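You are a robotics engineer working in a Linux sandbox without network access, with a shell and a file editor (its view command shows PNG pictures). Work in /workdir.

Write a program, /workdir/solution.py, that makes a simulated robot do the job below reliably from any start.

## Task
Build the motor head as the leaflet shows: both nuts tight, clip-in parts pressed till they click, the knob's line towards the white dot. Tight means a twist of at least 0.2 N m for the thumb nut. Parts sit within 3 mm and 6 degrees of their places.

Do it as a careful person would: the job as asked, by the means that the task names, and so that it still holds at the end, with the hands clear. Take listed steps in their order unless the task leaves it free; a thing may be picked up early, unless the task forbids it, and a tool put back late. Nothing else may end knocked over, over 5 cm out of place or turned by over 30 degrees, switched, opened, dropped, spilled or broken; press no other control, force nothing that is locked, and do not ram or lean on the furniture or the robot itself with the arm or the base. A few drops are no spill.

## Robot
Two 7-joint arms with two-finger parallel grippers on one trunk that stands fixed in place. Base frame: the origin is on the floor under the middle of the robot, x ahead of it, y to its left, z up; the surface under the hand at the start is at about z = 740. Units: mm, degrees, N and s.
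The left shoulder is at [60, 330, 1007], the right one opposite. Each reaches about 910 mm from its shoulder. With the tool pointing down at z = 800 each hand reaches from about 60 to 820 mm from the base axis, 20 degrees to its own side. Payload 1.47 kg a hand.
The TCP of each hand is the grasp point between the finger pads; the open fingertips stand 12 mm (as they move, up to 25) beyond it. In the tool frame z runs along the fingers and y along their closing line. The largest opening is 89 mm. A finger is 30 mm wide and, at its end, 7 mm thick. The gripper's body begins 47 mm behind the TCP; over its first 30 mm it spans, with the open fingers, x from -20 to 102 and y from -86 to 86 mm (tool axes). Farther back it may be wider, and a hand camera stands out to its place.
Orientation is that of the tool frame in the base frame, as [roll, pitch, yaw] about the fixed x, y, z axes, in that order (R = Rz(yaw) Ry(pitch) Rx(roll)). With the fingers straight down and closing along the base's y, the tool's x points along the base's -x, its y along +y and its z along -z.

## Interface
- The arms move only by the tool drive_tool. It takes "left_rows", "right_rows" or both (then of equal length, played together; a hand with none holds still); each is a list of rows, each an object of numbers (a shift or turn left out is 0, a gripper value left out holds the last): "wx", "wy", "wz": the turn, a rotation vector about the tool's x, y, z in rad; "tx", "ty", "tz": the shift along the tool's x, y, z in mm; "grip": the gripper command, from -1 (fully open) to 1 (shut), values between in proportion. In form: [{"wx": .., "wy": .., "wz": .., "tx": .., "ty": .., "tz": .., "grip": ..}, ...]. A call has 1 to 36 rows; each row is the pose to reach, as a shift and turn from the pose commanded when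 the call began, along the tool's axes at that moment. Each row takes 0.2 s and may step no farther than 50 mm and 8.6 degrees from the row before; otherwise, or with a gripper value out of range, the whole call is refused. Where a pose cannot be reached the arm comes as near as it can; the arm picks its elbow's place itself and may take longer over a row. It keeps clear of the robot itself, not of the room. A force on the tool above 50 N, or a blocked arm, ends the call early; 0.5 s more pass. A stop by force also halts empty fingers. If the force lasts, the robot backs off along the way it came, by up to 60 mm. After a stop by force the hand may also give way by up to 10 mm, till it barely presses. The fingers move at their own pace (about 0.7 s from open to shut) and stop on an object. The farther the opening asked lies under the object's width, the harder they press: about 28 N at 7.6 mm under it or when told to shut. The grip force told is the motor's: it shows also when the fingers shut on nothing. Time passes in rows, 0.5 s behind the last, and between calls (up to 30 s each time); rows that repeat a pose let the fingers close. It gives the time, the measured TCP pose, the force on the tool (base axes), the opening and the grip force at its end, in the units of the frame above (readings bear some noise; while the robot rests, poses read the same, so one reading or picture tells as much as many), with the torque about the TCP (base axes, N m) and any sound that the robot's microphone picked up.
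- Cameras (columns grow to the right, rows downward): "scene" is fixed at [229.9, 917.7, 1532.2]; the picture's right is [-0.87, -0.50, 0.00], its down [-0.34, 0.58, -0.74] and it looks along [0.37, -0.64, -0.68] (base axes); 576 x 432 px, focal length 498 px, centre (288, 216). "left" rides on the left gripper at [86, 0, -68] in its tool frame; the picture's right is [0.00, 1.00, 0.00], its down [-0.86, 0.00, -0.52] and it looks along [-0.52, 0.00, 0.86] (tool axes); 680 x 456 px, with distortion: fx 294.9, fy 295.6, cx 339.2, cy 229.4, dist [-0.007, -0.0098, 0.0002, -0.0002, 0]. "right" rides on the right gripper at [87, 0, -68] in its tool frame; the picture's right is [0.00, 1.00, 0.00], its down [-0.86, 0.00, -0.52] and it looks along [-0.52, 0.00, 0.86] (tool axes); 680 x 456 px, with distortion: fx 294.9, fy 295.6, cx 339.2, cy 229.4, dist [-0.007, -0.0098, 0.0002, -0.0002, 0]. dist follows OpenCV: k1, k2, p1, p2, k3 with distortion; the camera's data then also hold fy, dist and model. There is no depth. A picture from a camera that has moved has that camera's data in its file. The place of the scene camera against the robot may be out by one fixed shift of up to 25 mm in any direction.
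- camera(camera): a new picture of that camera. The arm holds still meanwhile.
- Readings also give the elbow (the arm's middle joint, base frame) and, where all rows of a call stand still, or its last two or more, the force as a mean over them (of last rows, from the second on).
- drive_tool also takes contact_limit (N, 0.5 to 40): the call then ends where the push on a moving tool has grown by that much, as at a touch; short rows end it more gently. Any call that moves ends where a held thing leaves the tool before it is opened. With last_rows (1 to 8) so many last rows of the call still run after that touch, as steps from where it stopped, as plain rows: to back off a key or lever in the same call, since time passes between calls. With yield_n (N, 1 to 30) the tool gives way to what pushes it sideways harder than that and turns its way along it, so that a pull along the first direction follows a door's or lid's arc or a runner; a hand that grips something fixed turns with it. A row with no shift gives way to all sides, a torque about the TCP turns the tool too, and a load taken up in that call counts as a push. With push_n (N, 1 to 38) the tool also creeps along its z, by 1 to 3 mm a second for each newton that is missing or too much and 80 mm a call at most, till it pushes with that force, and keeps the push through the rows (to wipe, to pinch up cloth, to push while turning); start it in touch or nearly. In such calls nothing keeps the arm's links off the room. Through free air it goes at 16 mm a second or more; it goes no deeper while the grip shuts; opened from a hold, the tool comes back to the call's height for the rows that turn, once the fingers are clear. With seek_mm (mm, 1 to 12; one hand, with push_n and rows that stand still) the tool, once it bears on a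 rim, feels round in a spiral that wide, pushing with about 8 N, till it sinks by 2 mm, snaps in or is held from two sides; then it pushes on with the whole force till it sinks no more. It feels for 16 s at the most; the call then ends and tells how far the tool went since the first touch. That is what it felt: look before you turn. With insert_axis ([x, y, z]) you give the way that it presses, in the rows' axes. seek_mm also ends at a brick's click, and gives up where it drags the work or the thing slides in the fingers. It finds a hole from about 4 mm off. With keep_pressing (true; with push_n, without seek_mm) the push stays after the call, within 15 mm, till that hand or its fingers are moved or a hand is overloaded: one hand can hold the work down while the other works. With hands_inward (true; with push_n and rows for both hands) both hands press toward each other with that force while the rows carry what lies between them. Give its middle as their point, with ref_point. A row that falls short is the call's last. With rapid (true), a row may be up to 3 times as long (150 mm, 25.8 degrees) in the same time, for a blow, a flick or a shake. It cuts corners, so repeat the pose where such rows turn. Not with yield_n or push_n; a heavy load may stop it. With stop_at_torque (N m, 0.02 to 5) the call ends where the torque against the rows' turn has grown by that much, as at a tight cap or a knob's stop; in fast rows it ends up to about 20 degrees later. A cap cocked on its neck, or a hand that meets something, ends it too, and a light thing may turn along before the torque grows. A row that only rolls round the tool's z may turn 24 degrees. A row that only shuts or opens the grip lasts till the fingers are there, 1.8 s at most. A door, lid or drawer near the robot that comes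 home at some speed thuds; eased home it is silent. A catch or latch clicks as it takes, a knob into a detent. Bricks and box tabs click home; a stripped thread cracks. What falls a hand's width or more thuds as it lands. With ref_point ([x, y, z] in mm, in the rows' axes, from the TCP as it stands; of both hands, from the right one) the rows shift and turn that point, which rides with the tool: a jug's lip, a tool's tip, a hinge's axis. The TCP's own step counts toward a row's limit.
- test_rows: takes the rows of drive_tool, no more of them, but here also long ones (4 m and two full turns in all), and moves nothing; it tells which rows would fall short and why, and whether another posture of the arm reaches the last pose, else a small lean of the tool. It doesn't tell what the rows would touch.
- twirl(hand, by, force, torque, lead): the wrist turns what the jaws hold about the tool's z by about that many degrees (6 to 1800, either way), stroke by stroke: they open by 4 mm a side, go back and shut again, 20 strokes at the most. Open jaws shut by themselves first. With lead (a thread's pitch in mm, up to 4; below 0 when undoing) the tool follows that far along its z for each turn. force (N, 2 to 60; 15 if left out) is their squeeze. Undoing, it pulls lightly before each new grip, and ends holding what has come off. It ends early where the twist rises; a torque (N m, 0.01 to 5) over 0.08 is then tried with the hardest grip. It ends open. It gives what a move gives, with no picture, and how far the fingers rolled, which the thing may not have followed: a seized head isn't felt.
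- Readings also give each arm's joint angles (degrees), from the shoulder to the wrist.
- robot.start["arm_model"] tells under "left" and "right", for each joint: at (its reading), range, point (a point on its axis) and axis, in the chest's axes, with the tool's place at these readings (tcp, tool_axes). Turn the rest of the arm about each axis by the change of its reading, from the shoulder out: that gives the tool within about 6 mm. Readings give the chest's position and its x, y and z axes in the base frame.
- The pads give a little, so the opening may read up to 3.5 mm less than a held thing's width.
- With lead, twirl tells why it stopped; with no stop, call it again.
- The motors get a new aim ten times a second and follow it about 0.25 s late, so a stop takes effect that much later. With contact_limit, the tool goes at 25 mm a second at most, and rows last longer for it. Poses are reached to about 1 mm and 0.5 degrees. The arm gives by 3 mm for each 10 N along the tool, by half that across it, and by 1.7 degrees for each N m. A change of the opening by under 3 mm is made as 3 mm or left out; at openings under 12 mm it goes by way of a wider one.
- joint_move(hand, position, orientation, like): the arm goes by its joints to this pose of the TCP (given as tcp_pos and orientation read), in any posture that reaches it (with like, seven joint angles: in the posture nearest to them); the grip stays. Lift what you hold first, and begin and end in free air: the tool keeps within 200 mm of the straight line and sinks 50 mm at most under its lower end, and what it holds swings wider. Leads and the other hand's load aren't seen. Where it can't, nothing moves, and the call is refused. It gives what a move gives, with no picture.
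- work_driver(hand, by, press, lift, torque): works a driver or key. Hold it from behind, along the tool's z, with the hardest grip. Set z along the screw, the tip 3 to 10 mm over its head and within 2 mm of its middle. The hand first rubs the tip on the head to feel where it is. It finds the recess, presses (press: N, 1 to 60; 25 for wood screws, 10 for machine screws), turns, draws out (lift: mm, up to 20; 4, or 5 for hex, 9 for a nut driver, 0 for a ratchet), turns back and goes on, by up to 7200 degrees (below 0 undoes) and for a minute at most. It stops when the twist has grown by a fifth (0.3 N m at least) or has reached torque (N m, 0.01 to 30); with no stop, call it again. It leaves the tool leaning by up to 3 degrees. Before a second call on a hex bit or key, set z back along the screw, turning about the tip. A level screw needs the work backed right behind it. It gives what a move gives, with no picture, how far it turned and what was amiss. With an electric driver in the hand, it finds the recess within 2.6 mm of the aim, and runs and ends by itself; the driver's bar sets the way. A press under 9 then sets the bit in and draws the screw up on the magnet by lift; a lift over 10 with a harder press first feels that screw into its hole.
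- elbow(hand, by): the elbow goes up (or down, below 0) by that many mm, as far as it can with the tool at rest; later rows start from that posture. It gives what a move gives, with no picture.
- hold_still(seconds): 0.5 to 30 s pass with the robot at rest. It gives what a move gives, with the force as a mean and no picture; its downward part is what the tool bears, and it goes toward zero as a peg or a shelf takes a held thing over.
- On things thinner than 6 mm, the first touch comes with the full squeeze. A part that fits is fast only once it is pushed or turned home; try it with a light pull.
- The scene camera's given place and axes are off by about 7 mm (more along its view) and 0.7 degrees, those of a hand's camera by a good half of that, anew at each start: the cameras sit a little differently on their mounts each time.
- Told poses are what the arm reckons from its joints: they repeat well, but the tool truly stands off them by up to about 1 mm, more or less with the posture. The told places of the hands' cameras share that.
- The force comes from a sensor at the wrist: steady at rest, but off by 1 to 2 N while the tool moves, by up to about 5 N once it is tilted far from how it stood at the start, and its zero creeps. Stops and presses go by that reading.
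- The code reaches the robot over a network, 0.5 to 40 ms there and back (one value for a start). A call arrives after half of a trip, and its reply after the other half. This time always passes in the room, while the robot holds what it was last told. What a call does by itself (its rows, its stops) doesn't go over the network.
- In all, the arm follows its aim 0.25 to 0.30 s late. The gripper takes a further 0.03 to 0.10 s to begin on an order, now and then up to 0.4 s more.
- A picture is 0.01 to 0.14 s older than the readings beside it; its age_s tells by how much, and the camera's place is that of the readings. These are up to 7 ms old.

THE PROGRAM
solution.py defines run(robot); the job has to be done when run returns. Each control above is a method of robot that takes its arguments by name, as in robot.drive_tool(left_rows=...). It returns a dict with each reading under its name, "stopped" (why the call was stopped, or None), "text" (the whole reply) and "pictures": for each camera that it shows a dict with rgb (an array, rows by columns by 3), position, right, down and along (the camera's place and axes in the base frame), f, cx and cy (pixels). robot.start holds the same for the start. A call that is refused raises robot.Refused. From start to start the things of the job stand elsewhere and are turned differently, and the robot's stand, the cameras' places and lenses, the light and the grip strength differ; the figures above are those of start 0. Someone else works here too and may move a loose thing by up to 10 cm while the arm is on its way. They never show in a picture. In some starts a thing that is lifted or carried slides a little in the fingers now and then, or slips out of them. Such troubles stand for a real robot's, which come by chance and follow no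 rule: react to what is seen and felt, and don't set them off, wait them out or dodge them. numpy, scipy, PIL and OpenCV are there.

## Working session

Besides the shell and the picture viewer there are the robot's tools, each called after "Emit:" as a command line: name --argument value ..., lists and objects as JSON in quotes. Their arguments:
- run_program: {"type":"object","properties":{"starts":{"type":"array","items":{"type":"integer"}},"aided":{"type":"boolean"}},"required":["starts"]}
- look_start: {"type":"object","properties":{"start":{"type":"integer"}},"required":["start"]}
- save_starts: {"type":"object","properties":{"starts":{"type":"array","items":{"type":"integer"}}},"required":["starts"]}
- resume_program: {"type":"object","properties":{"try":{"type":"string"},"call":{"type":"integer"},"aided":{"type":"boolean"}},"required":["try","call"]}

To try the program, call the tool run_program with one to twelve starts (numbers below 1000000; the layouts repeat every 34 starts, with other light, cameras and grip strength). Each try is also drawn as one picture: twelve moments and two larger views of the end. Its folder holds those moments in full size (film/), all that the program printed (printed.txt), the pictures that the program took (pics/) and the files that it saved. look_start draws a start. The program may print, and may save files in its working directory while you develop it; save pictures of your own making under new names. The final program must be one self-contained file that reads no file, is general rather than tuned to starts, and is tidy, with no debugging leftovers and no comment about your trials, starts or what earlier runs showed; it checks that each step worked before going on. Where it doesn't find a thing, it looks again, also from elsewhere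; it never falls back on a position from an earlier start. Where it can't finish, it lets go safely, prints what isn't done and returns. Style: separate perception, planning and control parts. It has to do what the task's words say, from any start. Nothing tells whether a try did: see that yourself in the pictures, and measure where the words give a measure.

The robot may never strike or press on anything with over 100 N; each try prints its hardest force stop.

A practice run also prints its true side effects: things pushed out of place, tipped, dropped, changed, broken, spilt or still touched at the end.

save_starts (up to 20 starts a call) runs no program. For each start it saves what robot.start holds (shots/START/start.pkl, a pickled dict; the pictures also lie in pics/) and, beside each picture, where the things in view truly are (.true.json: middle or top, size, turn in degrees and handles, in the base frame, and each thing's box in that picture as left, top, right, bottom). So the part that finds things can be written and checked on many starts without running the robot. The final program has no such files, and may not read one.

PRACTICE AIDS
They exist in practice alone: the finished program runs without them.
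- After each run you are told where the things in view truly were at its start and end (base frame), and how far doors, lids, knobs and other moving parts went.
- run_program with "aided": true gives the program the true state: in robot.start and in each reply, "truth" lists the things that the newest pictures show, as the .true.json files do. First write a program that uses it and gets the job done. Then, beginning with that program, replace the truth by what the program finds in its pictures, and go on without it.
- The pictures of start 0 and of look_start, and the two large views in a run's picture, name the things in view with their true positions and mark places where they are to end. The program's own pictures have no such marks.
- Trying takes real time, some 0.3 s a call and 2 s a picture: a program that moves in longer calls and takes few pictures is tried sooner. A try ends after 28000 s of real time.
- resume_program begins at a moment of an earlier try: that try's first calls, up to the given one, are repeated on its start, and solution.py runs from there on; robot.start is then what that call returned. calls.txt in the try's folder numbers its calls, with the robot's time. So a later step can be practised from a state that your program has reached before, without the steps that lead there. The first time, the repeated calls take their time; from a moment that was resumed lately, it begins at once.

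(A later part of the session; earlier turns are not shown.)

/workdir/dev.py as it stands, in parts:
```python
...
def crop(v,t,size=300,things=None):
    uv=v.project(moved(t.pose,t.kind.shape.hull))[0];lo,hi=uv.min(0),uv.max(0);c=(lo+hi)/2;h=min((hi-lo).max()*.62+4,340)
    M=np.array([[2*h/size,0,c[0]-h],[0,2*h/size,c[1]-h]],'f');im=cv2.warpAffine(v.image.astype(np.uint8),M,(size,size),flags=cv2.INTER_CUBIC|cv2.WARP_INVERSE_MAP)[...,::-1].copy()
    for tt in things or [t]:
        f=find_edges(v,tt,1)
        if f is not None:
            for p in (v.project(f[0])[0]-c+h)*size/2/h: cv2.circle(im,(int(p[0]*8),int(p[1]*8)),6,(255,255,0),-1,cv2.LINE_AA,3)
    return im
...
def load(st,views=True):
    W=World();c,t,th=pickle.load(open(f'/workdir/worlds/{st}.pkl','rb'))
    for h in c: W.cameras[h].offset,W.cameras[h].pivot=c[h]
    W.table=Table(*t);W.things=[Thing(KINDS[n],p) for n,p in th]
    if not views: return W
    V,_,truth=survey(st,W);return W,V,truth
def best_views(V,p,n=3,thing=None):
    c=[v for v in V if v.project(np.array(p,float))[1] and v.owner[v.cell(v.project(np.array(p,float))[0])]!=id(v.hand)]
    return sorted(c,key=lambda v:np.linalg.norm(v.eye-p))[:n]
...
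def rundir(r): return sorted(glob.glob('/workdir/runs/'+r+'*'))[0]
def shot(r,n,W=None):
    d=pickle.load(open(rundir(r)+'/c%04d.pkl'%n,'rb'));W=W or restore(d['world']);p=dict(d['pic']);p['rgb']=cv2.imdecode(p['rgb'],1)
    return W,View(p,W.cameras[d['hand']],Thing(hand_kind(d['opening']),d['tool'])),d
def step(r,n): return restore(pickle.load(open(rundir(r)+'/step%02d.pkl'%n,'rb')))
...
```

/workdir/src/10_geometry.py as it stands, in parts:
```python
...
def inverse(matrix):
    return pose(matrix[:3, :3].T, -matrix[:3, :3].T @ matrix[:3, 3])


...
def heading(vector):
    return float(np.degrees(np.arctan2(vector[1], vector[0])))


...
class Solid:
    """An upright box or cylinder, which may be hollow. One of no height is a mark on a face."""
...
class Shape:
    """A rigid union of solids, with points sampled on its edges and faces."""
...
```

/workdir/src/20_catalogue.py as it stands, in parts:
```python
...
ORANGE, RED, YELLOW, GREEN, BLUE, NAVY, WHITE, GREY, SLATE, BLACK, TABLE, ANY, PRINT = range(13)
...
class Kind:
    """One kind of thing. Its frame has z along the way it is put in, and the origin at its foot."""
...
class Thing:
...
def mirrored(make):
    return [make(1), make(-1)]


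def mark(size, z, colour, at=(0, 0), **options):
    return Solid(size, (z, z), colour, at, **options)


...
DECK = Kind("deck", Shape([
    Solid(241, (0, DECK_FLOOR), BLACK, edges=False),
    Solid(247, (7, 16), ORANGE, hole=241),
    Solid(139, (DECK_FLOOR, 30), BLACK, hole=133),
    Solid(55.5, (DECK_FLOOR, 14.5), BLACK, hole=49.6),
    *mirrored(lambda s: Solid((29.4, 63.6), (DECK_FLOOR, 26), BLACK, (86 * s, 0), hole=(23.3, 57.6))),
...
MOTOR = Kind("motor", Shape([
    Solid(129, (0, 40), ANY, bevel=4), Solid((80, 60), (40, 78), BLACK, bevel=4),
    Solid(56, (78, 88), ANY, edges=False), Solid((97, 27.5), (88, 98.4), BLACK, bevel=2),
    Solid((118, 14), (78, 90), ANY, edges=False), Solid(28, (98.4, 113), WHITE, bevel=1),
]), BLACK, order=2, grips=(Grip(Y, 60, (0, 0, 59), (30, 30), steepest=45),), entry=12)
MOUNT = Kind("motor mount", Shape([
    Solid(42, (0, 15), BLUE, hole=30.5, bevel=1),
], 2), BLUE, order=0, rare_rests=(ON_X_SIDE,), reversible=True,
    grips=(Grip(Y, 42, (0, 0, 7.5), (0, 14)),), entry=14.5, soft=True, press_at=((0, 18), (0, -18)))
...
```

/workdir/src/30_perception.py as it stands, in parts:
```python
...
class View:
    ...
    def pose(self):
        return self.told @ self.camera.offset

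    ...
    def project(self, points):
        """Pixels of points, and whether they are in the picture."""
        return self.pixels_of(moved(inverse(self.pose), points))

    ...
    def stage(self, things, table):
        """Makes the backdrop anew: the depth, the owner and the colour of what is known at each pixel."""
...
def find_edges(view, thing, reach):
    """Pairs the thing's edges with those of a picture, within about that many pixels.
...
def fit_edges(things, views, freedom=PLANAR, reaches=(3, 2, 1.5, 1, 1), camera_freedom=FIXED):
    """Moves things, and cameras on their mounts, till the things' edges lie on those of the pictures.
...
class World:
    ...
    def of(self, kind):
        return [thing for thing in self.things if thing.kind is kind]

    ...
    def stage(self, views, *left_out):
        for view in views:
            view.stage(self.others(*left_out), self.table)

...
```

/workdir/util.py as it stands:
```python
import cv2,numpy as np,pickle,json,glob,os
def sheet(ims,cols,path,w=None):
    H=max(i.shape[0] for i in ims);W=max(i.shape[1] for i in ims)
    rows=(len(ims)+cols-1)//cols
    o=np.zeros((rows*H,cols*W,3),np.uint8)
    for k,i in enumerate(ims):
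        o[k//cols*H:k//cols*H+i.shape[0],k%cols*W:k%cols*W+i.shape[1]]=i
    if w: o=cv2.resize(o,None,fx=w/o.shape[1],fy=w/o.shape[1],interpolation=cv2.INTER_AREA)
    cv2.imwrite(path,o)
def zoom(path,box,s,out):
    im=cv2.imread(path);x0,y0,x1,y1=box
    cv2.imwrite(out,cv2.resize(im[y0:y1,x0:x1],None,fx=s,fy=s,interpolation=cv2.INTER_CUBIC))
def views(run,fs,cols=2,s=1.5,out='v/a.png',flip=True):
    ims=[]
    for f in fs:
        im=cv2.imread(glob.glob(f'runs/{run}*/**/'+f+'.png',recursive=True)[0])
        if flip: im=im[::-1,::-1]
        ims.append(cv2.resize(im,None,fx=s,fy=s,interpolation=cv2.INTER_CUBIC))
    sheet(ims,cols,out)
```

View /workdir/v/a.png

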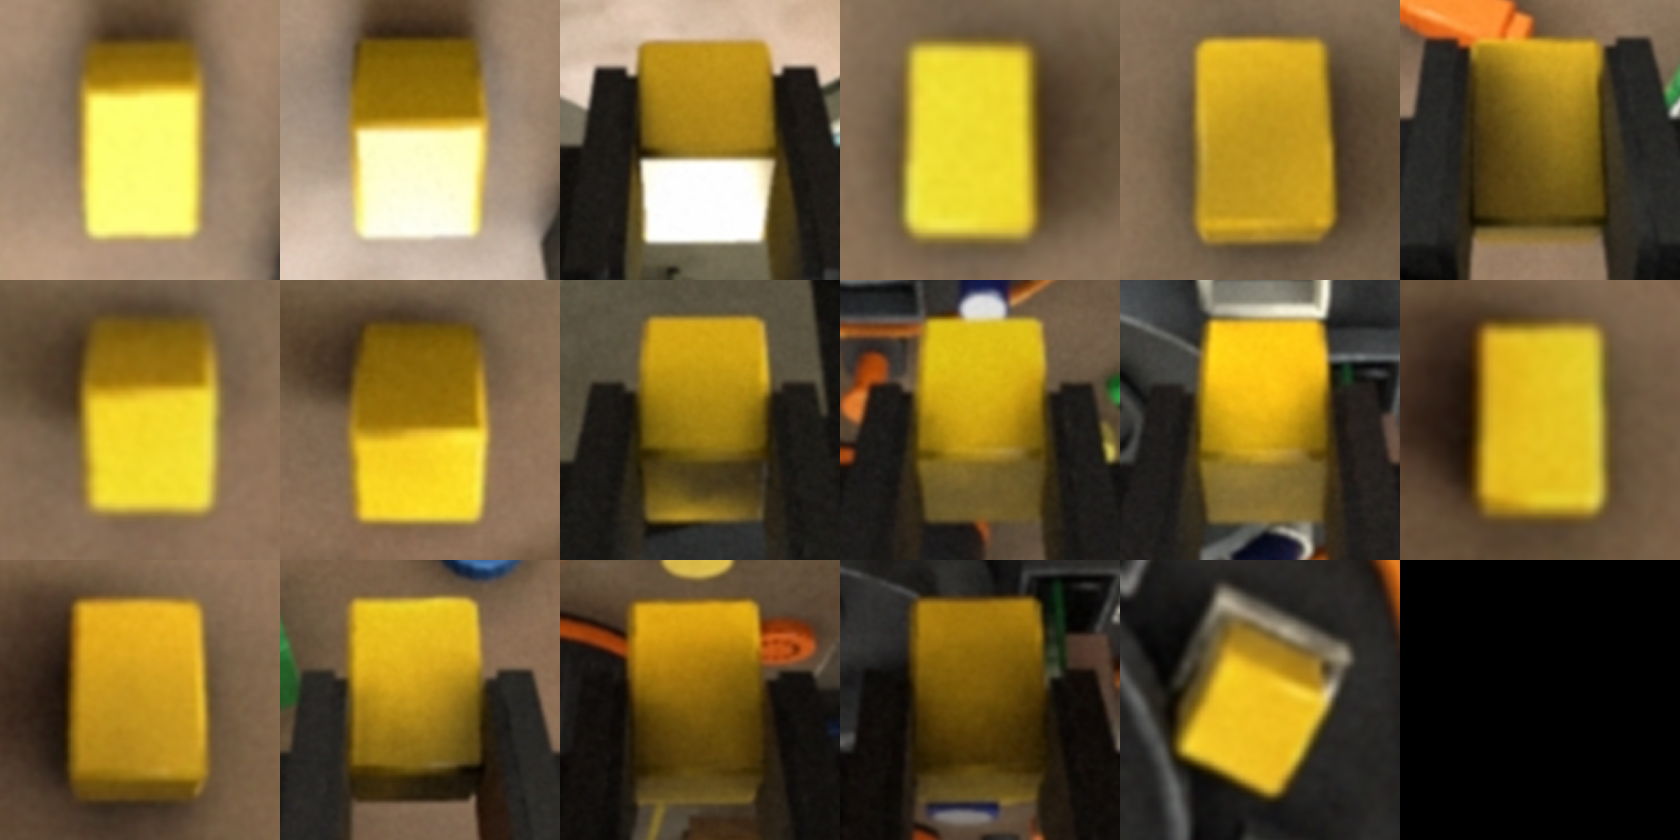

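```bash
cd /workdir && grep 'track cover\|^STEP 1[1-9]' runs/021_start38/log.txt | cut -c1-120; ./py - <<'E'
from dev import *
r=rundir('021_start38')
sheet([cv2.imread(glob.glob(r+'/i%d_*'%n)[0]) for n in (166,168,169,161)],2,'v/a.png',1700)
E
```

```text
STEP 11 cover call 516 sim 882 cpu 68
 track cover q4.9 s0.94 d[-0.04  0.08  0.  ] r[0.   0.   0.15] i097_cover
 track cover q4.9 s0.94 d[-0.01 -0.32  0.  ] r[ 0.    0.   -0.07] i098_cover
STEP 12 thumb nut call 542 sim 920 cpu 69
 track cover q2.5 s0.81 d[ 0.16 -0.12  0.  ] r[ 0.   -0.   -0.25] i107_cover
 track cover q2.5 s0.81 d[ 0.24 -0.14  0.  ] r[ 0.  -0.  -0.3] i109_cover
STEP 13 thumb nut call 570 sim 1107 cpu 72
 track cover q2.9 s0.76 d[ 0.91 -0.05  0.  ] r[ 0.   -0.   -0.37] i118_cover
 track cover q3.0 s0.74 d[ 0.19 -0.14  0.  ] r[0.   0.   0.15] i120_cover
STEP 14 pilot lens call 621 sim 1341 cpu 77
 track cover q3.3 s0.91 d[-1.29 -0.07  0.  ] r[-0.   0.  -0.5] i126_cover
 track cover q3.8 s0.91 d[0.6  0.15 0.  ] r[0.   0.   0.39] i128_cover
STEP 15 rocker call 666 sim 1406 cpu 80
 track cover q3.5 s0.86 d[0.13 0.5  0.  ] r[0.   0.   0.03] i134_cover
 track cover q2.9 s0.67 d[ 0.22 -0.47  0.  ] r[-0.   -0.   -0.39] i136_cover
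STEP 16 knob call 709 sim 1474 cpu 82
 track cover q3.1 s0.74 d[0.08 0.19 0.  ] r[-0.   -0.    0.19] i142_cover
 track cover q2.4 s0.46 d[0.61 0.44 0.  ] r[ 0.    0.   -0.03] i144_cover
STEP 17 air filter pad call 745 sim 1530 cpu 85
 track cover q2.3 s0.42 d[-1.98 -1.11  0.  ] r[-0.   0.  -0.3] i150_cover
 track cover q2.6 s0.49 d[-1.74 -1.91  0.  ] r[-0.    0.   -0.69] i152_cover
STEP 18 vent cap call 776 sim 1577 cpu 89
 track cover q1.9 s0.31 d[2.37 7.75 0.  ] r[ 0.    0.   -0.94] i158_cover
 track cover q1.9 s0.27 d[2.54 5.03 0.  ] r[ 0.    0.   -6.11] i160_cover
STEP 19 handle call 809 sim 1628 cpu 92
 track cover q1.5 s0.29 d[-1.91 -2.18  0.  ] r[ 0.    0.   -1.13] i166_cover
 track cover q1.1 s0.25 d[-2.72 -3.26  0.  ] r[ 0.    0.   -3.51] i168_cover
```

View /workdir/v/a.png

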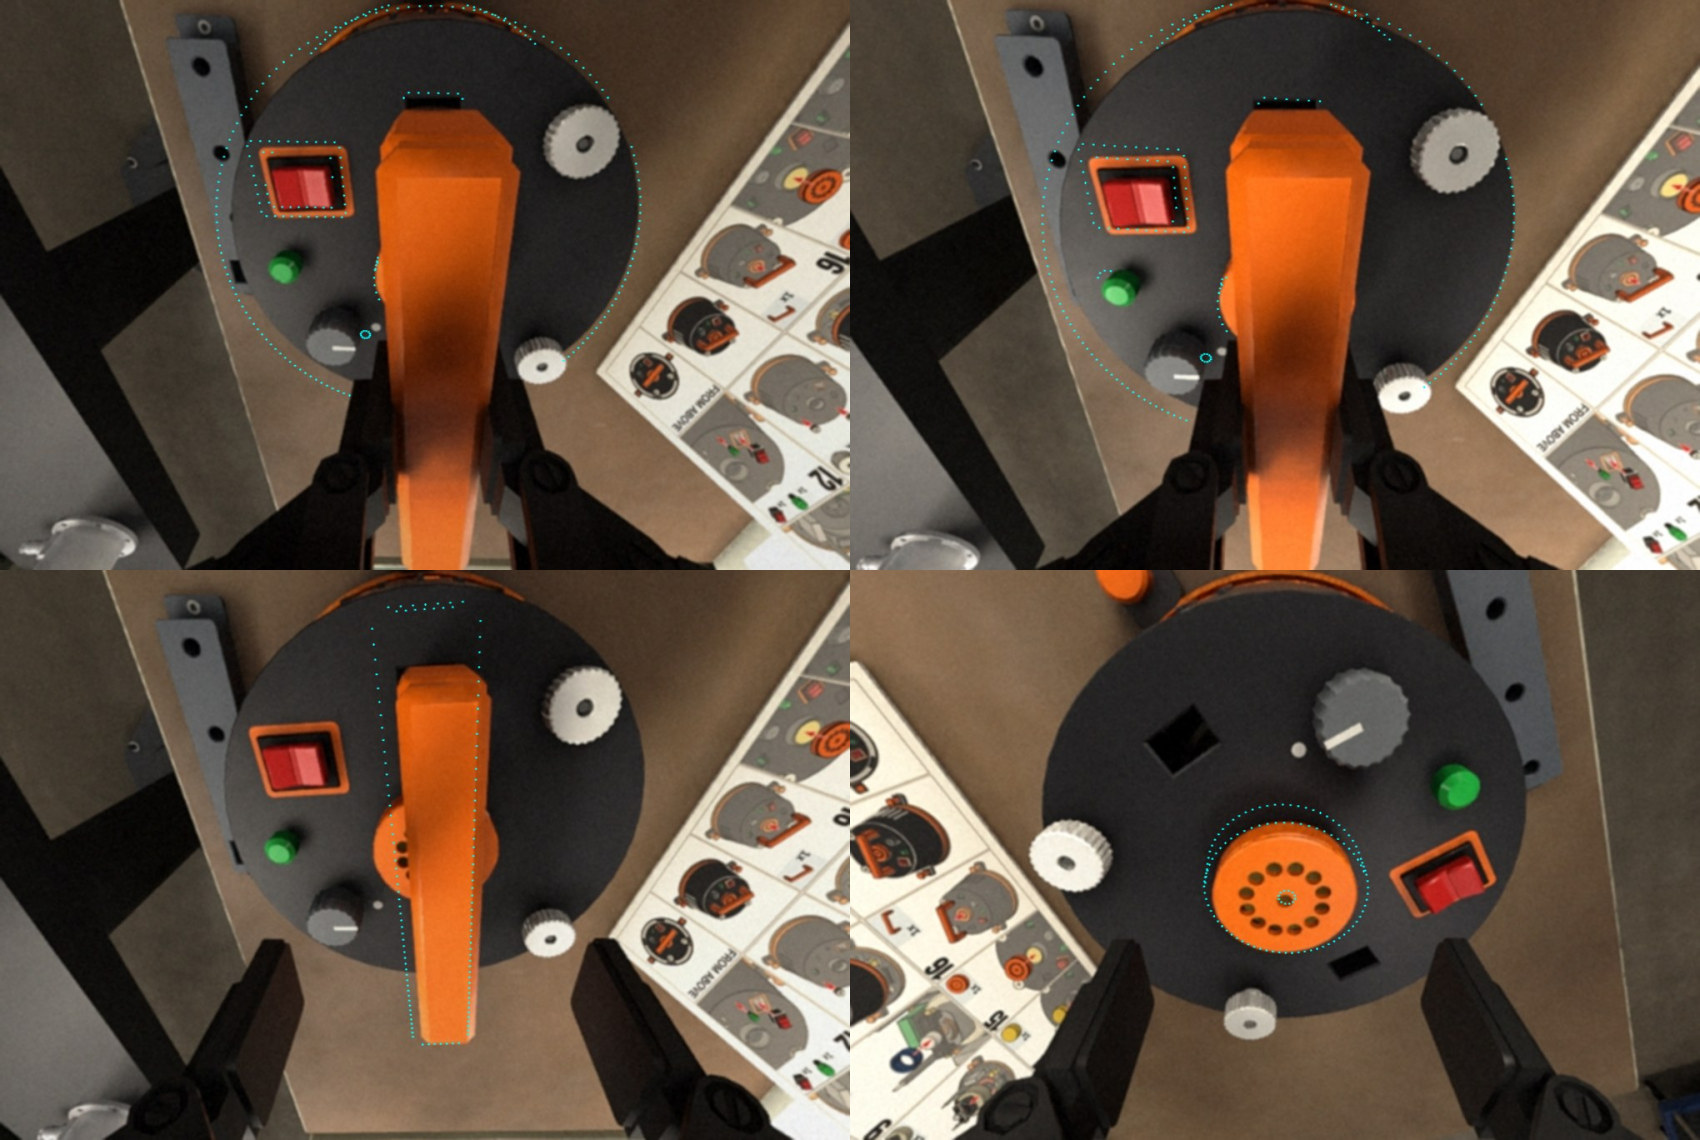

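```bash
cd /workdir && ./py - <<'E'
from dev import *
for r in ('021_start38','021_start36'):
  print([ '%.0e'%abs(np.linalg.det(step(r,n).of(DECK)[0].pose[:3,:3])-1) for n in (0,5,10,14,15,16)])
E
grep -B1 -A2 'press cord post 38\|press pilot lens 38' runs/021_start36/log.txt | cut -c1-260; awk '/^STEP 9 /,/^STEP 12 /' runs/021_start38/log.txt | grep  'peck\|push\|press\|STOP\|TRANS\| hand ' | cut -c1-200 | sed 's/The call was stopped.*//'
```

```text
['4e-16', '3e-11', '6e-07', '1e-04', '1e-03', '1e-02']
['0e+00', '8e-14', '5e-10', '1e-06', '1e-05', '9e-05']
  #60 120s l drive 22r tz=25.00 contact_limit=38 p[662.5 373.  811.3] F[-15.5  -1.   37.6] w0.0  
 press cord post 38 0.08 0
  #61 122s l drive 5r tx=-0.03 ty=-0.49 tz=-19.99  p[660.8 372.9 812.4] F[-3.1 -0.2 10.2] w0.0  
  #62 124s l drive 7r tx=-0.23 ty=-2.09 tz=-132.94  p[660.4 373.5 939.6] F[-0.1 -0.1 -0.1] w0.0  
--
  #647 1429s r drive 22r tx=-12.50 tz=21.65 contact_limit=38 p[581.2 232.5 920. ] F[ -6.7 -10.2  26.1] w0.0  
 press pilot lens 38 0.68 0
  #648 1430s r drive 5r tx=10.27 ty=-0.15 tz=-17.16  p[580.9 232.4 920.9] F[-1.7 -3.3  7.3] w0.0  
  #649 1431s r drive 3r tx=15.51 tz=-26.64  p[580.9 232.3 945.2] F[ 0.9 -0.9 -0.2] w0.0  
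TRANSFER motor [700.36  25.45 796.5 ] lean 0 left cost4 tilt 15>15 w60 gap0.0 seat
 hand motor q2.7 s0.47 d[-0.    0.01 -1.23] r[-0.13 -1.11  0.11]; q2.3 s0.35 d[3.5  0.14 1.56] r[0.18 1.98 0.02]; i083_hand
 hand motor q2.5 s0.47 d[-0.95 -0.23 -1.44] r[-0.12 -1.43 -0.  ]; q2.1 s0.28 d[2.22 0.   6.16] r[ 0.06  2.53 -0.04]; i084_hand
 hand motor q2.7 s0.51 d[-0.6  -0.22 -1.33] r[-0.01 -1.14 -0.01]; q2.1 s0.29 d[4.1  0.09 1.9 ] r[ 0.22  0.67 -0.17]; i086_hand
  #458 791s l drive 15r tx=4.14 ty=0.03 tz=15.45 contact_limit=4 p[591.7 282.3 856.7] F[  0.1   2.1 -10. ] w59.2 STOP 
 peck motor 0 0 8.2 0.0 [-0.61  0.76]
  #459 793s l drive 13r tx=2.90 ty=0.02 tz=10.82 contact_limit=12 p[592.2 282.7 856.6] F[-0.3  3.2 -8.8] w59.2 STOP 
 pushed motor 8.1
  #466 808s l drive 22r tz=25.00 contact_limit=3 p[592.5 281.5 898.5] F[ 0.5  0.4 -0.1] w0.0 STOP 
 press motor 3 3.28 0
  #467 810s l drive 22r tz=25.00 contact_limit=10 p[592.4 281.3 898.1] F[0.7 0.2 0.1] w0.0 STOP 
 press motor 10 2.88 0
TRANSFER motor mount [ 549.16 -229.25  747.5 ] lean 0 left cost5 tilt 15>15 w42 gap0.0 seat
 hand motor mount q4.5 s0.40 d[-1.27  0.05  0.99] r[-0.  -0.9 -0. ]; q4.7 s0.43 d[-2.47  0.04  2.05] r[ 0.   -1.64  0.  ]; i091_hand
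 hand motor mount q4.5 s0.39 d[-1.57 -0.18  1.07] r[-0.  -0.1 -0. ]; q4.6 s0.39 d[-2.92 -0.26  2.  ] r[-0.  -1.2 -0. ]; i092_hand
 hand motor mount q4.6 s0.49 d[-0.79 -0.14  1.11] r[-0.01 -0.32 -0.  ]; q4.5 s0.42 d[-0.28 -0.15  0.53] r[-0.02  0.99 -0.01]; i094_hand
  #490 842s l drive 17r tx=-4.82 ty=0.03 tz=17.86 contact_limit=4 p[590.8 286.6 900.1] F[ 0.4 -0.5 -0.3] w36.4 STOP 
 peck motor mount 0 0 14.2 0.0 [ 0.73 -0.66]
  #493 846s l drive 17r tx=-4.82 ty=0.03 tz=17.86 contact_limit=4 p[590.6 286.3 899. ] F[0.6 0.1 0. ] w41.6 STOP 
 peck motor mount 1.2 0.0 13.1 0.0 [ 0.53 -0.96]
  #496 850s l drive 17r tx=-4.82 ty=0.03 tz=17.86 contact_limit=4 p[591.2 286.8 896.7] F[ 0.4 -0.4 -0.5] w42.4 STOP 
 peck motor mount 0.6 1.04 10.8 0.0 [ 1.13 -0.46]
  #497 853s l drive 15r tx=-3.59 ty=0.02 tz=13.32 contact_limit=12 p[591.4 287.6 895.9] F[ 0.5 -0.4 -0.5] w42.4 STOP 
 pushed motor mount 10.0
  #504 863s l drive 22r tz=25.00 contact_limit=3 p[587.8 265.5 906.5] F[ 0.7 -0.5  0.2] w0.0 STOP 
 press motor mount 3 10.88 0
  #505 867s l drive 22r tz=25.00 contact_limit=10 p[588.3 265.3 898.4] F[ 1.8 -0.3  1. ] w0.0 STOP 
 press motor mount 10 2.78 0
  #511 875s l drive 22r tz=25.00 contact_limit=3 p[595.2 301.3 910.6] F[0.1 0.1 0.1] w0.0 STOP 
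 press motor mount 3 14.98 0
  #512 878s l drive 22r tz=25.00 contact_limit=10 p[595.6 301.9 909. ] F[0.2 0.5 0.9] w0.0 STOP 
 press motor mount 10 13.38 0
TRANSFER cover [633.18 714.45 814.25] lean 0 left cost1 tilt 15>15 w52 gap0.0 seat
 hand cover q4.5 s0.87 d[ 0.09 -0.25  0.02] r[ 0.05  0.33 -0.14]; q1.9 s0.12 d[ 1.17 -0.01 -0.17] r[  0.02 -19.08  -0.11]; i099_hand
 hand cover q4.1 s0.86 d[-0.18  0.35  0.39] r[-0.09  0.26 -0.28]; q4.1 s0.86 d[-0.17  0.35  0.38] r[-0.08  0.27 -0.27]; i100_hand
 hand cover q4.0 s0.85 d[ 0.14 -0.54 -0.12] r[0.03 0.04 0.14]; q4.0 s0.87 d[ 0.14 -0.54 -0.12] r[0.03 0.05 0.17]; i101_hand
  #536 912s l drive 20r tx=-5.66 ty=0.04 tz=21.26 contact_limit=4 p[589.9 286.9 913.7] F[ 1.5 -0.4 -2.8] w50.0 STOP 
 peck cover 0 0 7.44 0.0 [0.38 0.35]
  #537 915s l drive 12r tx=-2.69 ty=0.02 tz=10.09 contact_limit=12 p[589.6 286.5 905.8] F[ 1.3 -0.5 -3. ] w50.0 STOP 
 pushed cover -0.46
```

```bash
cd /workdir && ./py - <<'E'
from dev import *
ims=[]
for r,lo,hi,k in (('021_start38',470,516,MOUNT),('021_start38',440,470,MOTOR)):
  for f in sorted(glob.glob(rundir(r)+'/c0*.pkl')):
    n=int(f[-8:-4])
    if lo<n<=hi:
        W,v,d=shot(r,n);t=W.of(k)[0]
        ims.append(crop(v,t,400))
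sheet(ims,4,'v/a.png');print(len(ims))
E
awk '/^STEP 10 /,/^STEP 11 /' runs/021_start38/log.txt | grep '#' | cut -c1-130 | sed 's/The call was stopped.*//' | sed -n 5,22p
```

```text
11
  #476 camera
  #477 824s l drive 2r grip=-0.17  p[ 551.3 -232.2  808.3] F[ 0.3  0.3 -0.5] w52.0  
  #478 825s l drive 2r tx=0.57 ty=-0.32 tz=0.15 wx=0.01 wz=-0.03  p[ 552.  -232.8  808.1] F[ 0.3  0.2 -0.3] w52.0  
  #479 828s l drive 9r tx=-9.58 tz=35.74 contact_limit=5 p[ 551.9 -232.3  771.5] F[ 0.5  0.2 -0.3] w52.0  
  #480 829s l drive 3r tx=-0.78 tz=2.90 contact_limit=5 p[ 551.8 -232.7  768.4] F[ 0.1  0.2 -0.4] w52.0  
  #481 830s l drive 2r grip=0.23  p[ 552.  -232.9  769.5] F[-0.1 -0.2  1.7] w36.4  
  #482 831s l drive 4r tx=5.18 tz=-19.32  p[ 552.  -231.9  788.9] F[ 0.3  0.3 -0.5] w36.4  
  #483 834s l drive 9r tx=41.43 ty=-0.35 tz=-156.31  p[ 552. -232.  950.] F[ 0.2  0.3 -0.4] w36.4  
  #484 camera
  #485 837s l joint dq2 p[590.9 286.1 950.3] F[ 0.7 -0.2 -0.3] w36.4  
  #486 camera
  #487 839s l drive 3r tx=-5.49 ty=-0.46 tz=24.52 wz=0.01  p[589.9 287.1 925.7] F[ 0.4 -0.3 -0.1] w36.4  
  #488 camera
  #489 840s l drive 4r tx=-5.33 ty=-0.01 tz=21.35  p[589.7 287.9 903.3] F[ 0.9 -0.2 -0.5] w36.4  
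  #490 842s l drive 17r tx=-4.82 ty=0.03 tz=17.86 contact_limit=4 p[590.8 286.6 900.1] F[ 0.4 -0.5 -0.3] w36.4 STOP 
  #491 843s l drive 2r tx=0.86 ty=-0.01 tz=-3.19  p[590.2 287.9 903.9] F[ 0.8 -0.3 -0.5] w36.0  
  #492 844s l drive 2r tx=-1.16 tz=-0.31  p[590.6 286.8 903.9] F[ 0.6 -0.3 -0.4] w36.0  
  #493 846s l drive 17r tx=-4.82 ty=0.03 tz=17.86 contact_limit=4 p[590.6 286.3 899. ] F[0.6 0.1 0. ] w41.6 STOP 
```

View /workdir/v/a.png

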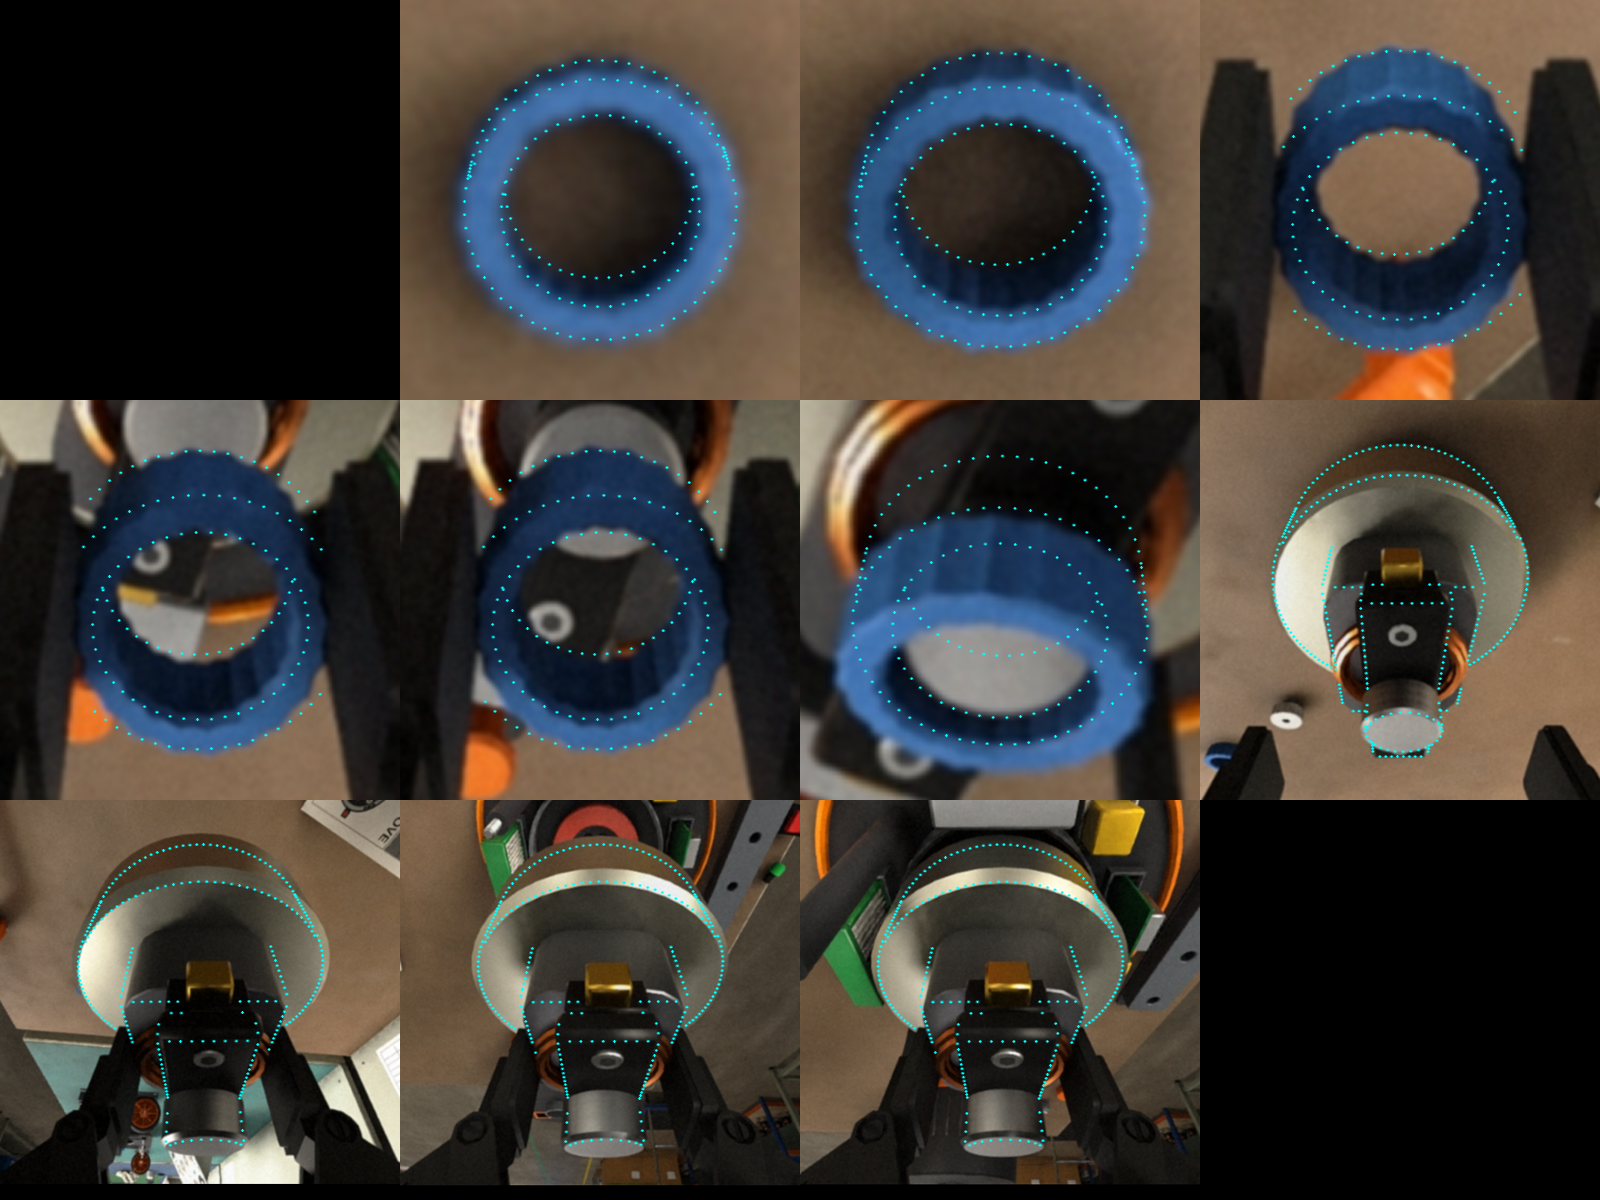

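```bash
cd /workdir && sed -i 's|    return pose(matrix\[:3, :3\].T, -matrix\[:3, :3\].T @ matrix\[:3, 3\])|    return np.linalg.inv(matrix)|' src/10_geometry.py && grep -n -A2 'def inverse' src/10_geometry.py && ./py - <<'E'
from dev import *
ims=[]
for r,lo,hi,k in (('021_start36',460,466,MOTOR),('021_start38',440,450,MOTOR)):
  for f in sorted(glob.glob(rundir(r)+'/c0*.pkl')):
    n=int(f[-8:-4])
    if lo<n<=hi:
        W,v,d=shot(r,n);t=W.of(k)[0];print(n)
        ims.append(crop(v,t,560))
for st in (40,44):
    W,V,truth=load(st);t=W.of(MOTOR)[0]
    c=[v for v in V if v.project(t.centre)[1]]
    c.sort(key=lambda v:-np.hypot(*(v.eye-t.centre)[:2]))
    ims+=[crop(v,t,560) for v in c[1:3]]
sheet(ims[:9],3,'v/a.png');print(len(ims))
E
```

```text
38:def inverse(matrix):
39-    return np.linalg.inv(matrix)
40-
463
465
441
449
8
```

View /workdir/v/a.png

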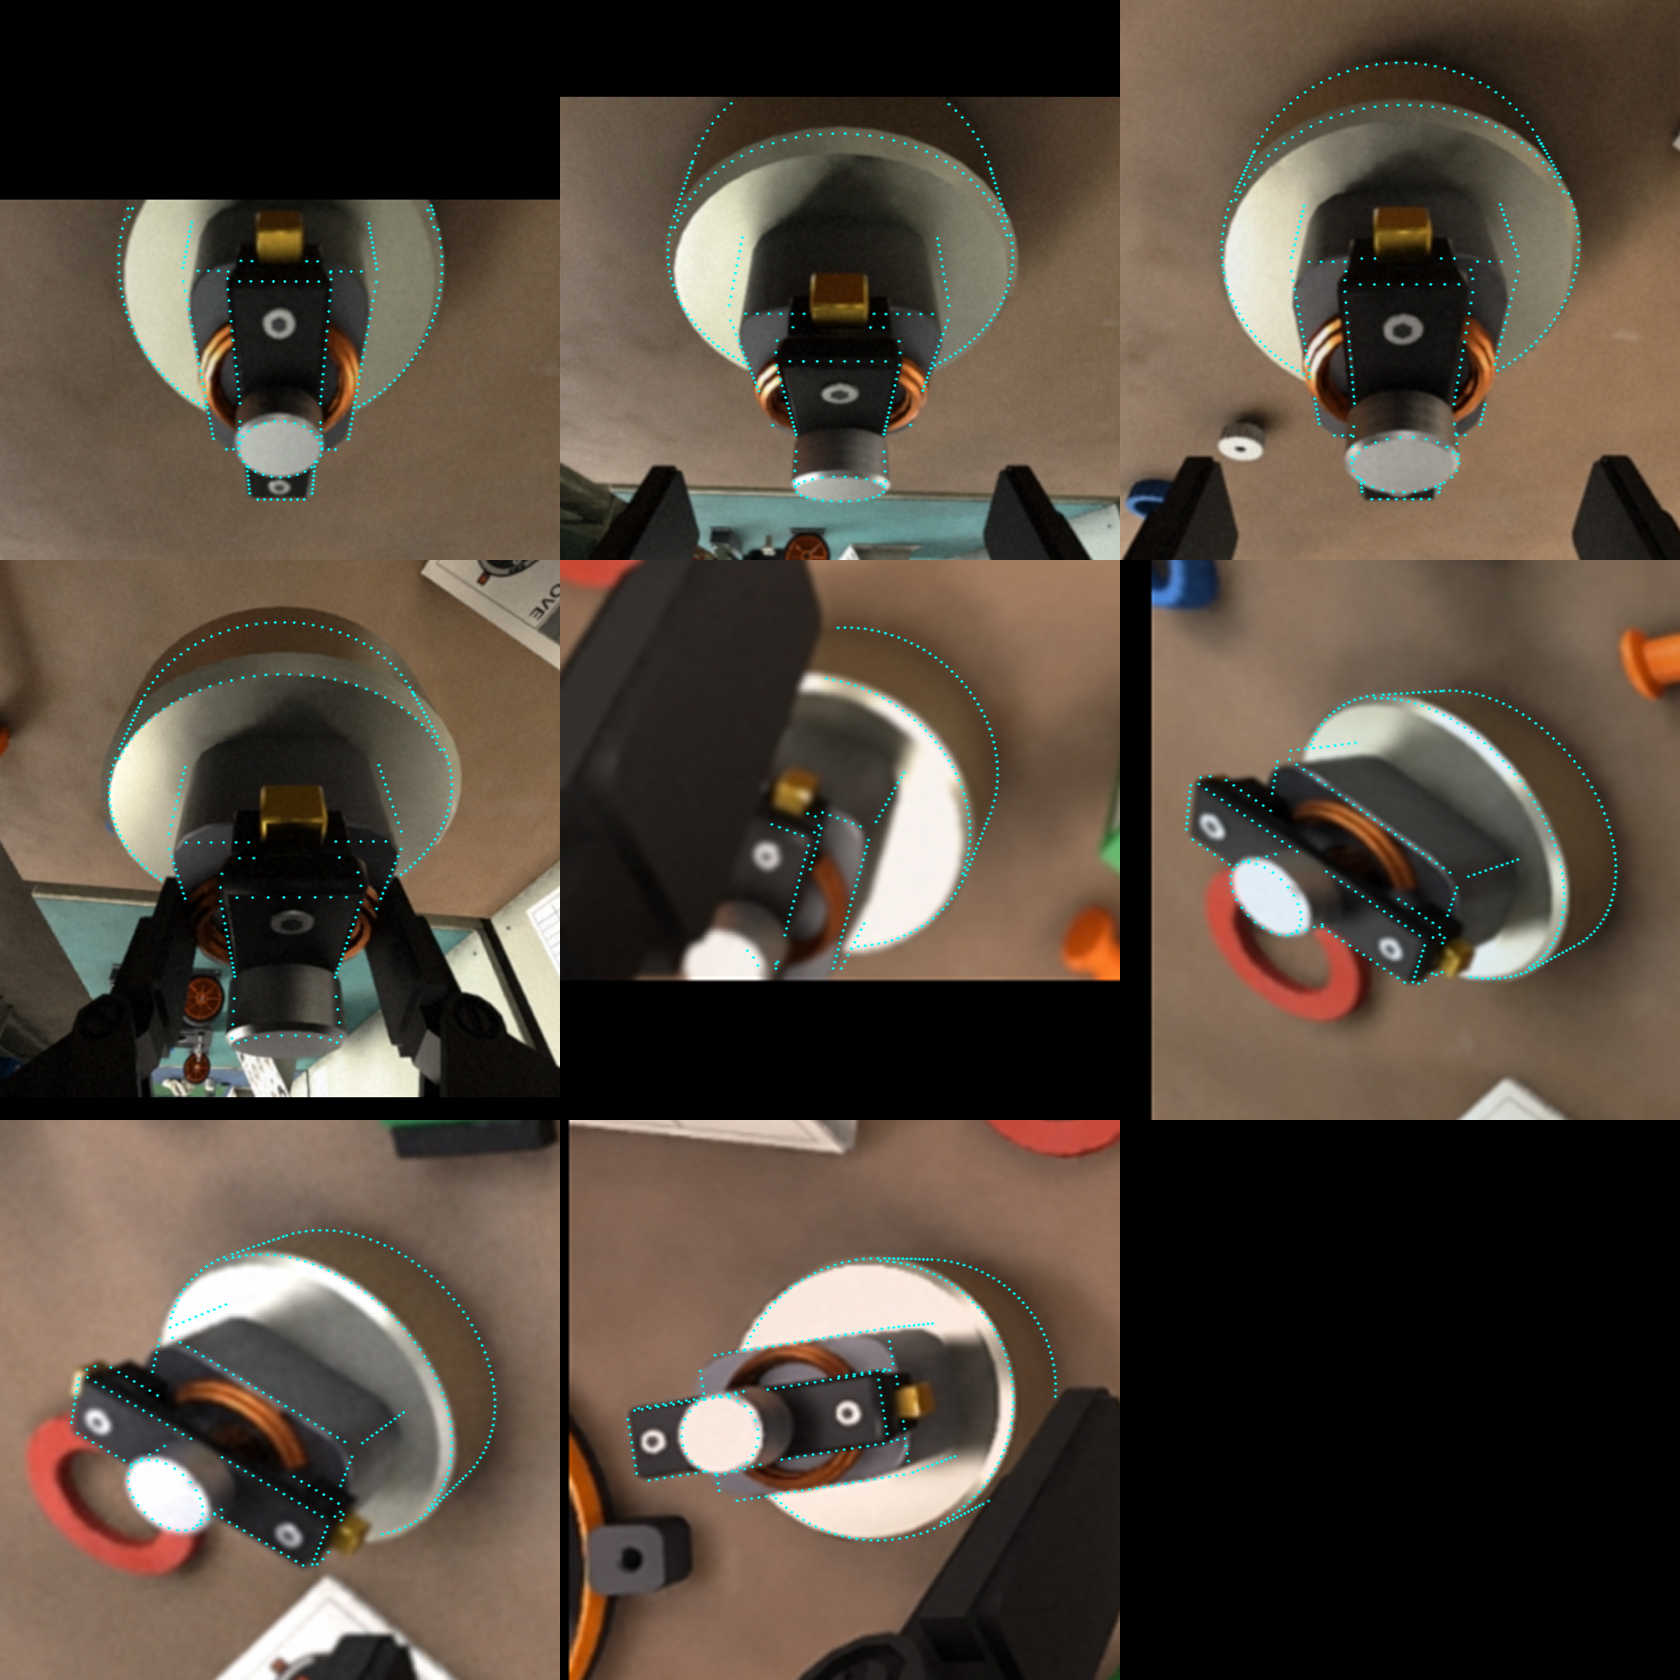

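```bash
cd /workdir && cat > /tmp/mf.py <<'E'
from dev import *
sets=[]
for st in (36,38,40,44,47,52):
    W,V,truth=load(st);t=W.of(MOTOR)[0];W.stage(V,t)
    V=best_views(V,t.centre,5)
    for r,ns in (('021_start36',(463,465)),('021_start38',(441,))):
        if r.endswith(str(st)):
            for n in ns: v=shot(r,n,W)[1];W.stage([v],t);V.append(v)
    sets.append([t.pose,V,[x for x in truth if 'built' in x['name']][0]])
P=dict(hd=129,ht=40,hb=3,td=121,bw=60,bt=78,gl=97,gw=27.5,gt=98.4,sx=33,sd=8.5,st=99,bd=28,bh=113,wd=25.5)
def make(p):
    g=type('o',(),p)
    return Kind('motor',Shape([Solid(g.hd,(0,g.ht-g.hb),ANY),Solid(g.td,(g.ht-g.hb,g.ht),ANY),Solid((80,56),(g.ht,g.bt),BLACK,edges=False),Solid((58,g.bw),(g.ht,g.bt+.01),BLACK,bevel=1,edges=False),
      Solid(56,(g.bt,88),ANY,edges=False),Solid((g.gl,g.gw),(88,g.gt),BLACK,bevel=1),Solid((118,14),(g.bt,90),ANY,edges=False),
      *mirrored(lambda s:mark(g.sd,g.st,WHITE,(g.sx*s,0))),Solid(g.bd,(g.gt,g.bh),ANY,bevel=.8),mark(g.wd,g.bh,WHITE,edges=False)],2.5),BLACK,order=2)
def score(p):
    k=make(p);s=n=0
    for T,V,_ in sets:
        for v in V:
            f=find_edges(v,Thing(k,T),1.5)
            if f is not None: s+=(f[3]*np.exp(-f[2]**2/1.5)).sum();n+=len(f[3])
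    return s/n
for it,stp in enumerate((1.5,1,.6,.4,.25)):
    k=make(P)
    for s in sets:
        t=Thing(k,s[0]);sup=fit_edges([t],s[1]);s[0]=t.pose
    best=score(P)
    for key in P:
        if key in('bw','bt','wd'): continue
        for sg in (1,-1):
            while True:
                q=dict(P);q[key]+=sg*stp;sc=score(q)
                if sc>best+2e-4: P,best=q,sc
                else: break
    print(round(best,3),{a:round(b,1) for a,b in P.items()},flush=True)
ims=[]
for T,V,tr in sets:
    print(T[:2,3]-tr['centre'][:2],(heading(T[:3,0])-tr['yaw']+90)%180-90)
for T,V,tr in sets[:2]: ims+=[crop(v,Thing(make(P),T),500) for v in V[-3:]]
sheet(ims,3,'v/a.png')
E
./py /tmp/mf.py
```

```text
0.509 {'hd': 129, 'ht': 44.5, 'hb': 6.0, 'td': 122.5, 'bw': 60, 'bt': 78, 'gl': 95.5, 'gw': 27.5, 'gt': 98.4, 'sx': 37.5, 'sd': 8.5, 'st': 97.5, 'bd': 29.5, 'bh': 111.5, 'wd': 25.5}
0.522 {'hd': 129, 'ht': 44.5, 'hb': 6.0, 'td': 122.5, 'bw': 60, 'bt': 78, 'gl': 95.5, 'gw': 26.5, 'gt': 98.4, 'sx': 37.5, 'sd': 8.5, 'st': 97.5, 'bd': 30.5, 'bh': 111.5, 'wd': 25.5}
0.529 {'hd': 129.6, 'ht': 44.5, 'hb': 5.4, 'td': 121.9, 'bw': 60, 'bt': 78, 'gl': 95.5, 'gw': 26.5, 'gt': 98.4, 'sx': 37.5, 'sd': 8.5, 'st': 97.5, 'bd': 29.9, 'bh': 111.5, 'wd': 25.5}
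0.531 {'hd': 129.6, 'ht': 44.5, 'hb': 5.4, 'td': 121.9, 'bw': 60, 'bt': 78, 'gl': 95.5, 'gw': 26.9, 'gt': 98.0, 'sx': 37.5, 'sd': 8.5, 'st': 97.5, 'bd': 29.9, 'bh': 111.5, 'wd': 25.5}
0.532 {'hd': 129.6, 'ht': 44.5, 'hb': 5.4, 'td': 122.2, 'bw': 60, 'bt': 78, 'gl': 95.5, 'gw': 27.1, 'gt': 98.0, 'sx': 37.5, 'sd': 8.5, 'st': 97.5, 'bd': 30.1, 'bh': 111.8, 'wd': 25.5}
[-0.35 -0.22] -0.6854246760118485
[0.45 0.72] 0.02041162473381064
[0.56 0.35] 0.030780345228322403
[-0.04 -1.28] 0.023729215546666182
[ 0.37 -1.31] 0.151840213854598
[-0.23  0.54] 0.2852598655533143
```

View /workdir/v/a.png

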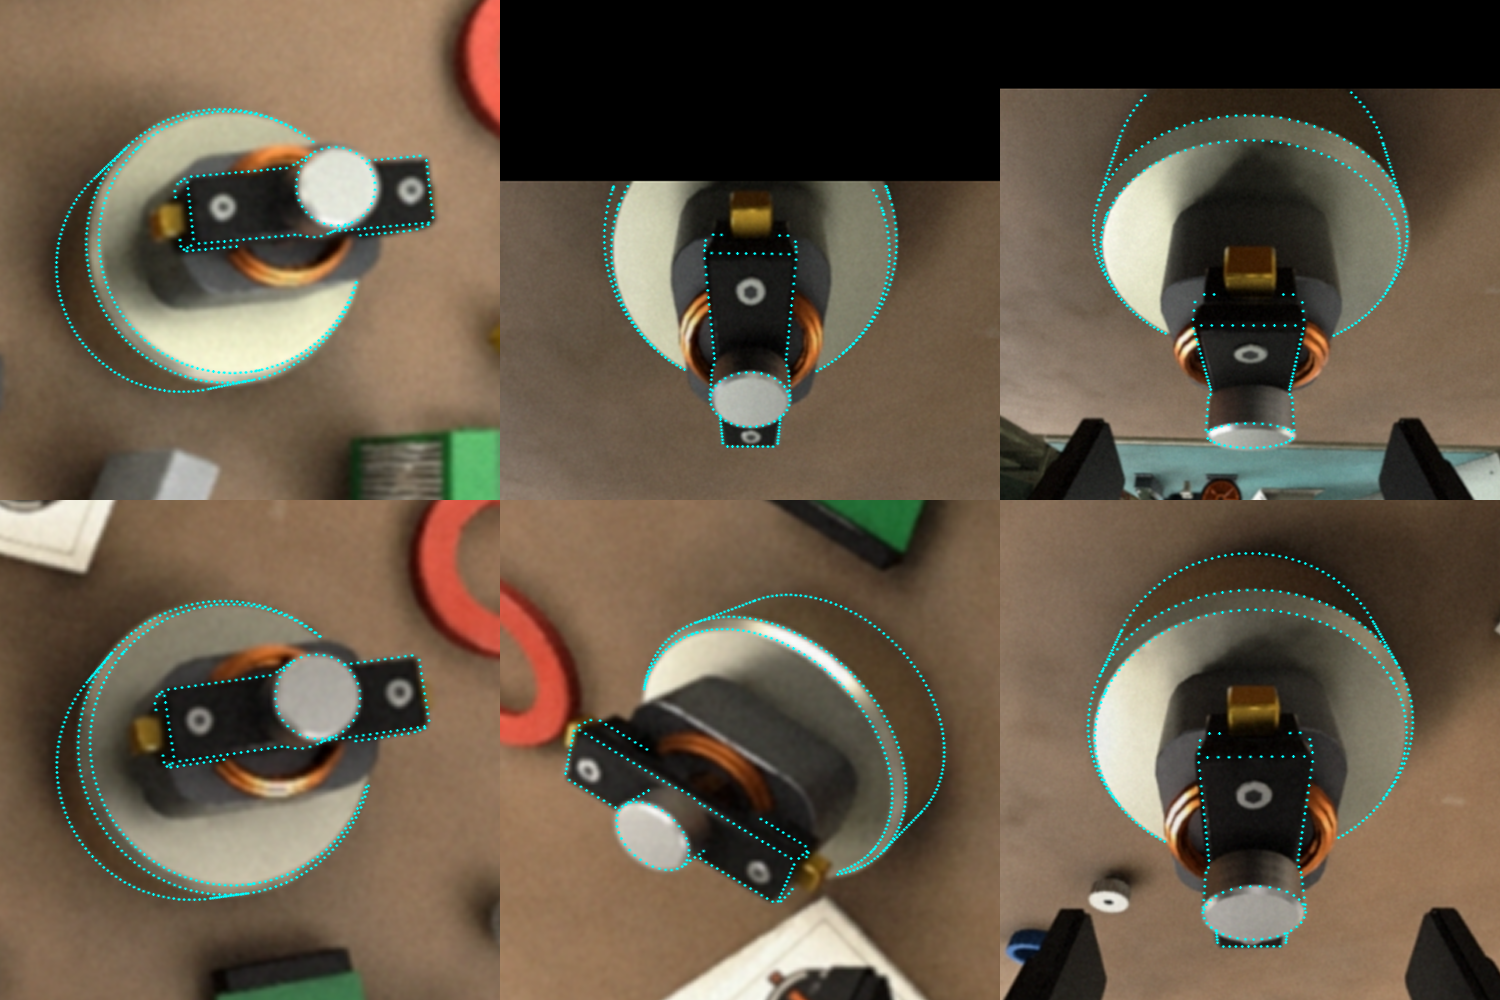

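```bash
cd /workdir && cat > /tmp/mf2.py <<'E'
exec(open('/tmp/mf.py').read().split('for it,stp')[0])
P.update({'hd': 129.4, 'ht': 44.5, 'hb': 5.4, 'td': 122.2, 'gl': 95.5, 'gw': 27.1, 'gt': 98.0, 'bd': 29.6, 'bh': 112.5})
k=make(dict(P,st=90))
for s in sets:
    t=Thing(k,s[0]);fit_edges([t],s[1]);s[0]=t.pose
def sc(sol):
    k=Kind('x',Shape([Solid((96,27),(88,97.9),BLACK,edges=False),Solid(29,(98,100),BLACK,edges=False)]+sol,1.5),BLACK);s=n=0
    for T,V,_ in sets:
        for v in V:
            f=find_edges(v,Thing(k,T),1.5)
            if f is not None: s+=(f[3]*np.exp(-f[2]**2/1.0)).sum();n+=len(f[3])
    return s/n
R=[(sc(mirrored(lambda s:mark(sd,st,WHITE,(sx*s,0)))),sx,sd,st) for sx in (34,35,36,37,38) for sd in (8,9,10) for st in (98,99,100)]
print(np.array(sorted(R)[-5:]))
R=[(sc([mark(sd,st,WHITE)]),sd,st) for sd in (26,27,28,29,30) for st in (111,112,113,114)]
print(np.array(sorted(R)[-5:]))
E
./py /tmp/mf2.py
```

```text
[[  0.38  37.     8.    99.  ]
 [  0.39  37.     8.   100.  ]
 [  0.4   37.    10.   100.  ]
 [  0.41  37.     9.    99.  ]
 [  0.47  37.     9.   100.  ]]
[[  0.33  29.   113.  ]
 [  0.37  29.   112.  ]
 [  0.38  29.   111.  ]
 [  0.41  30.   111.  ]
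 [  0.42  30.   112.  ]]
```

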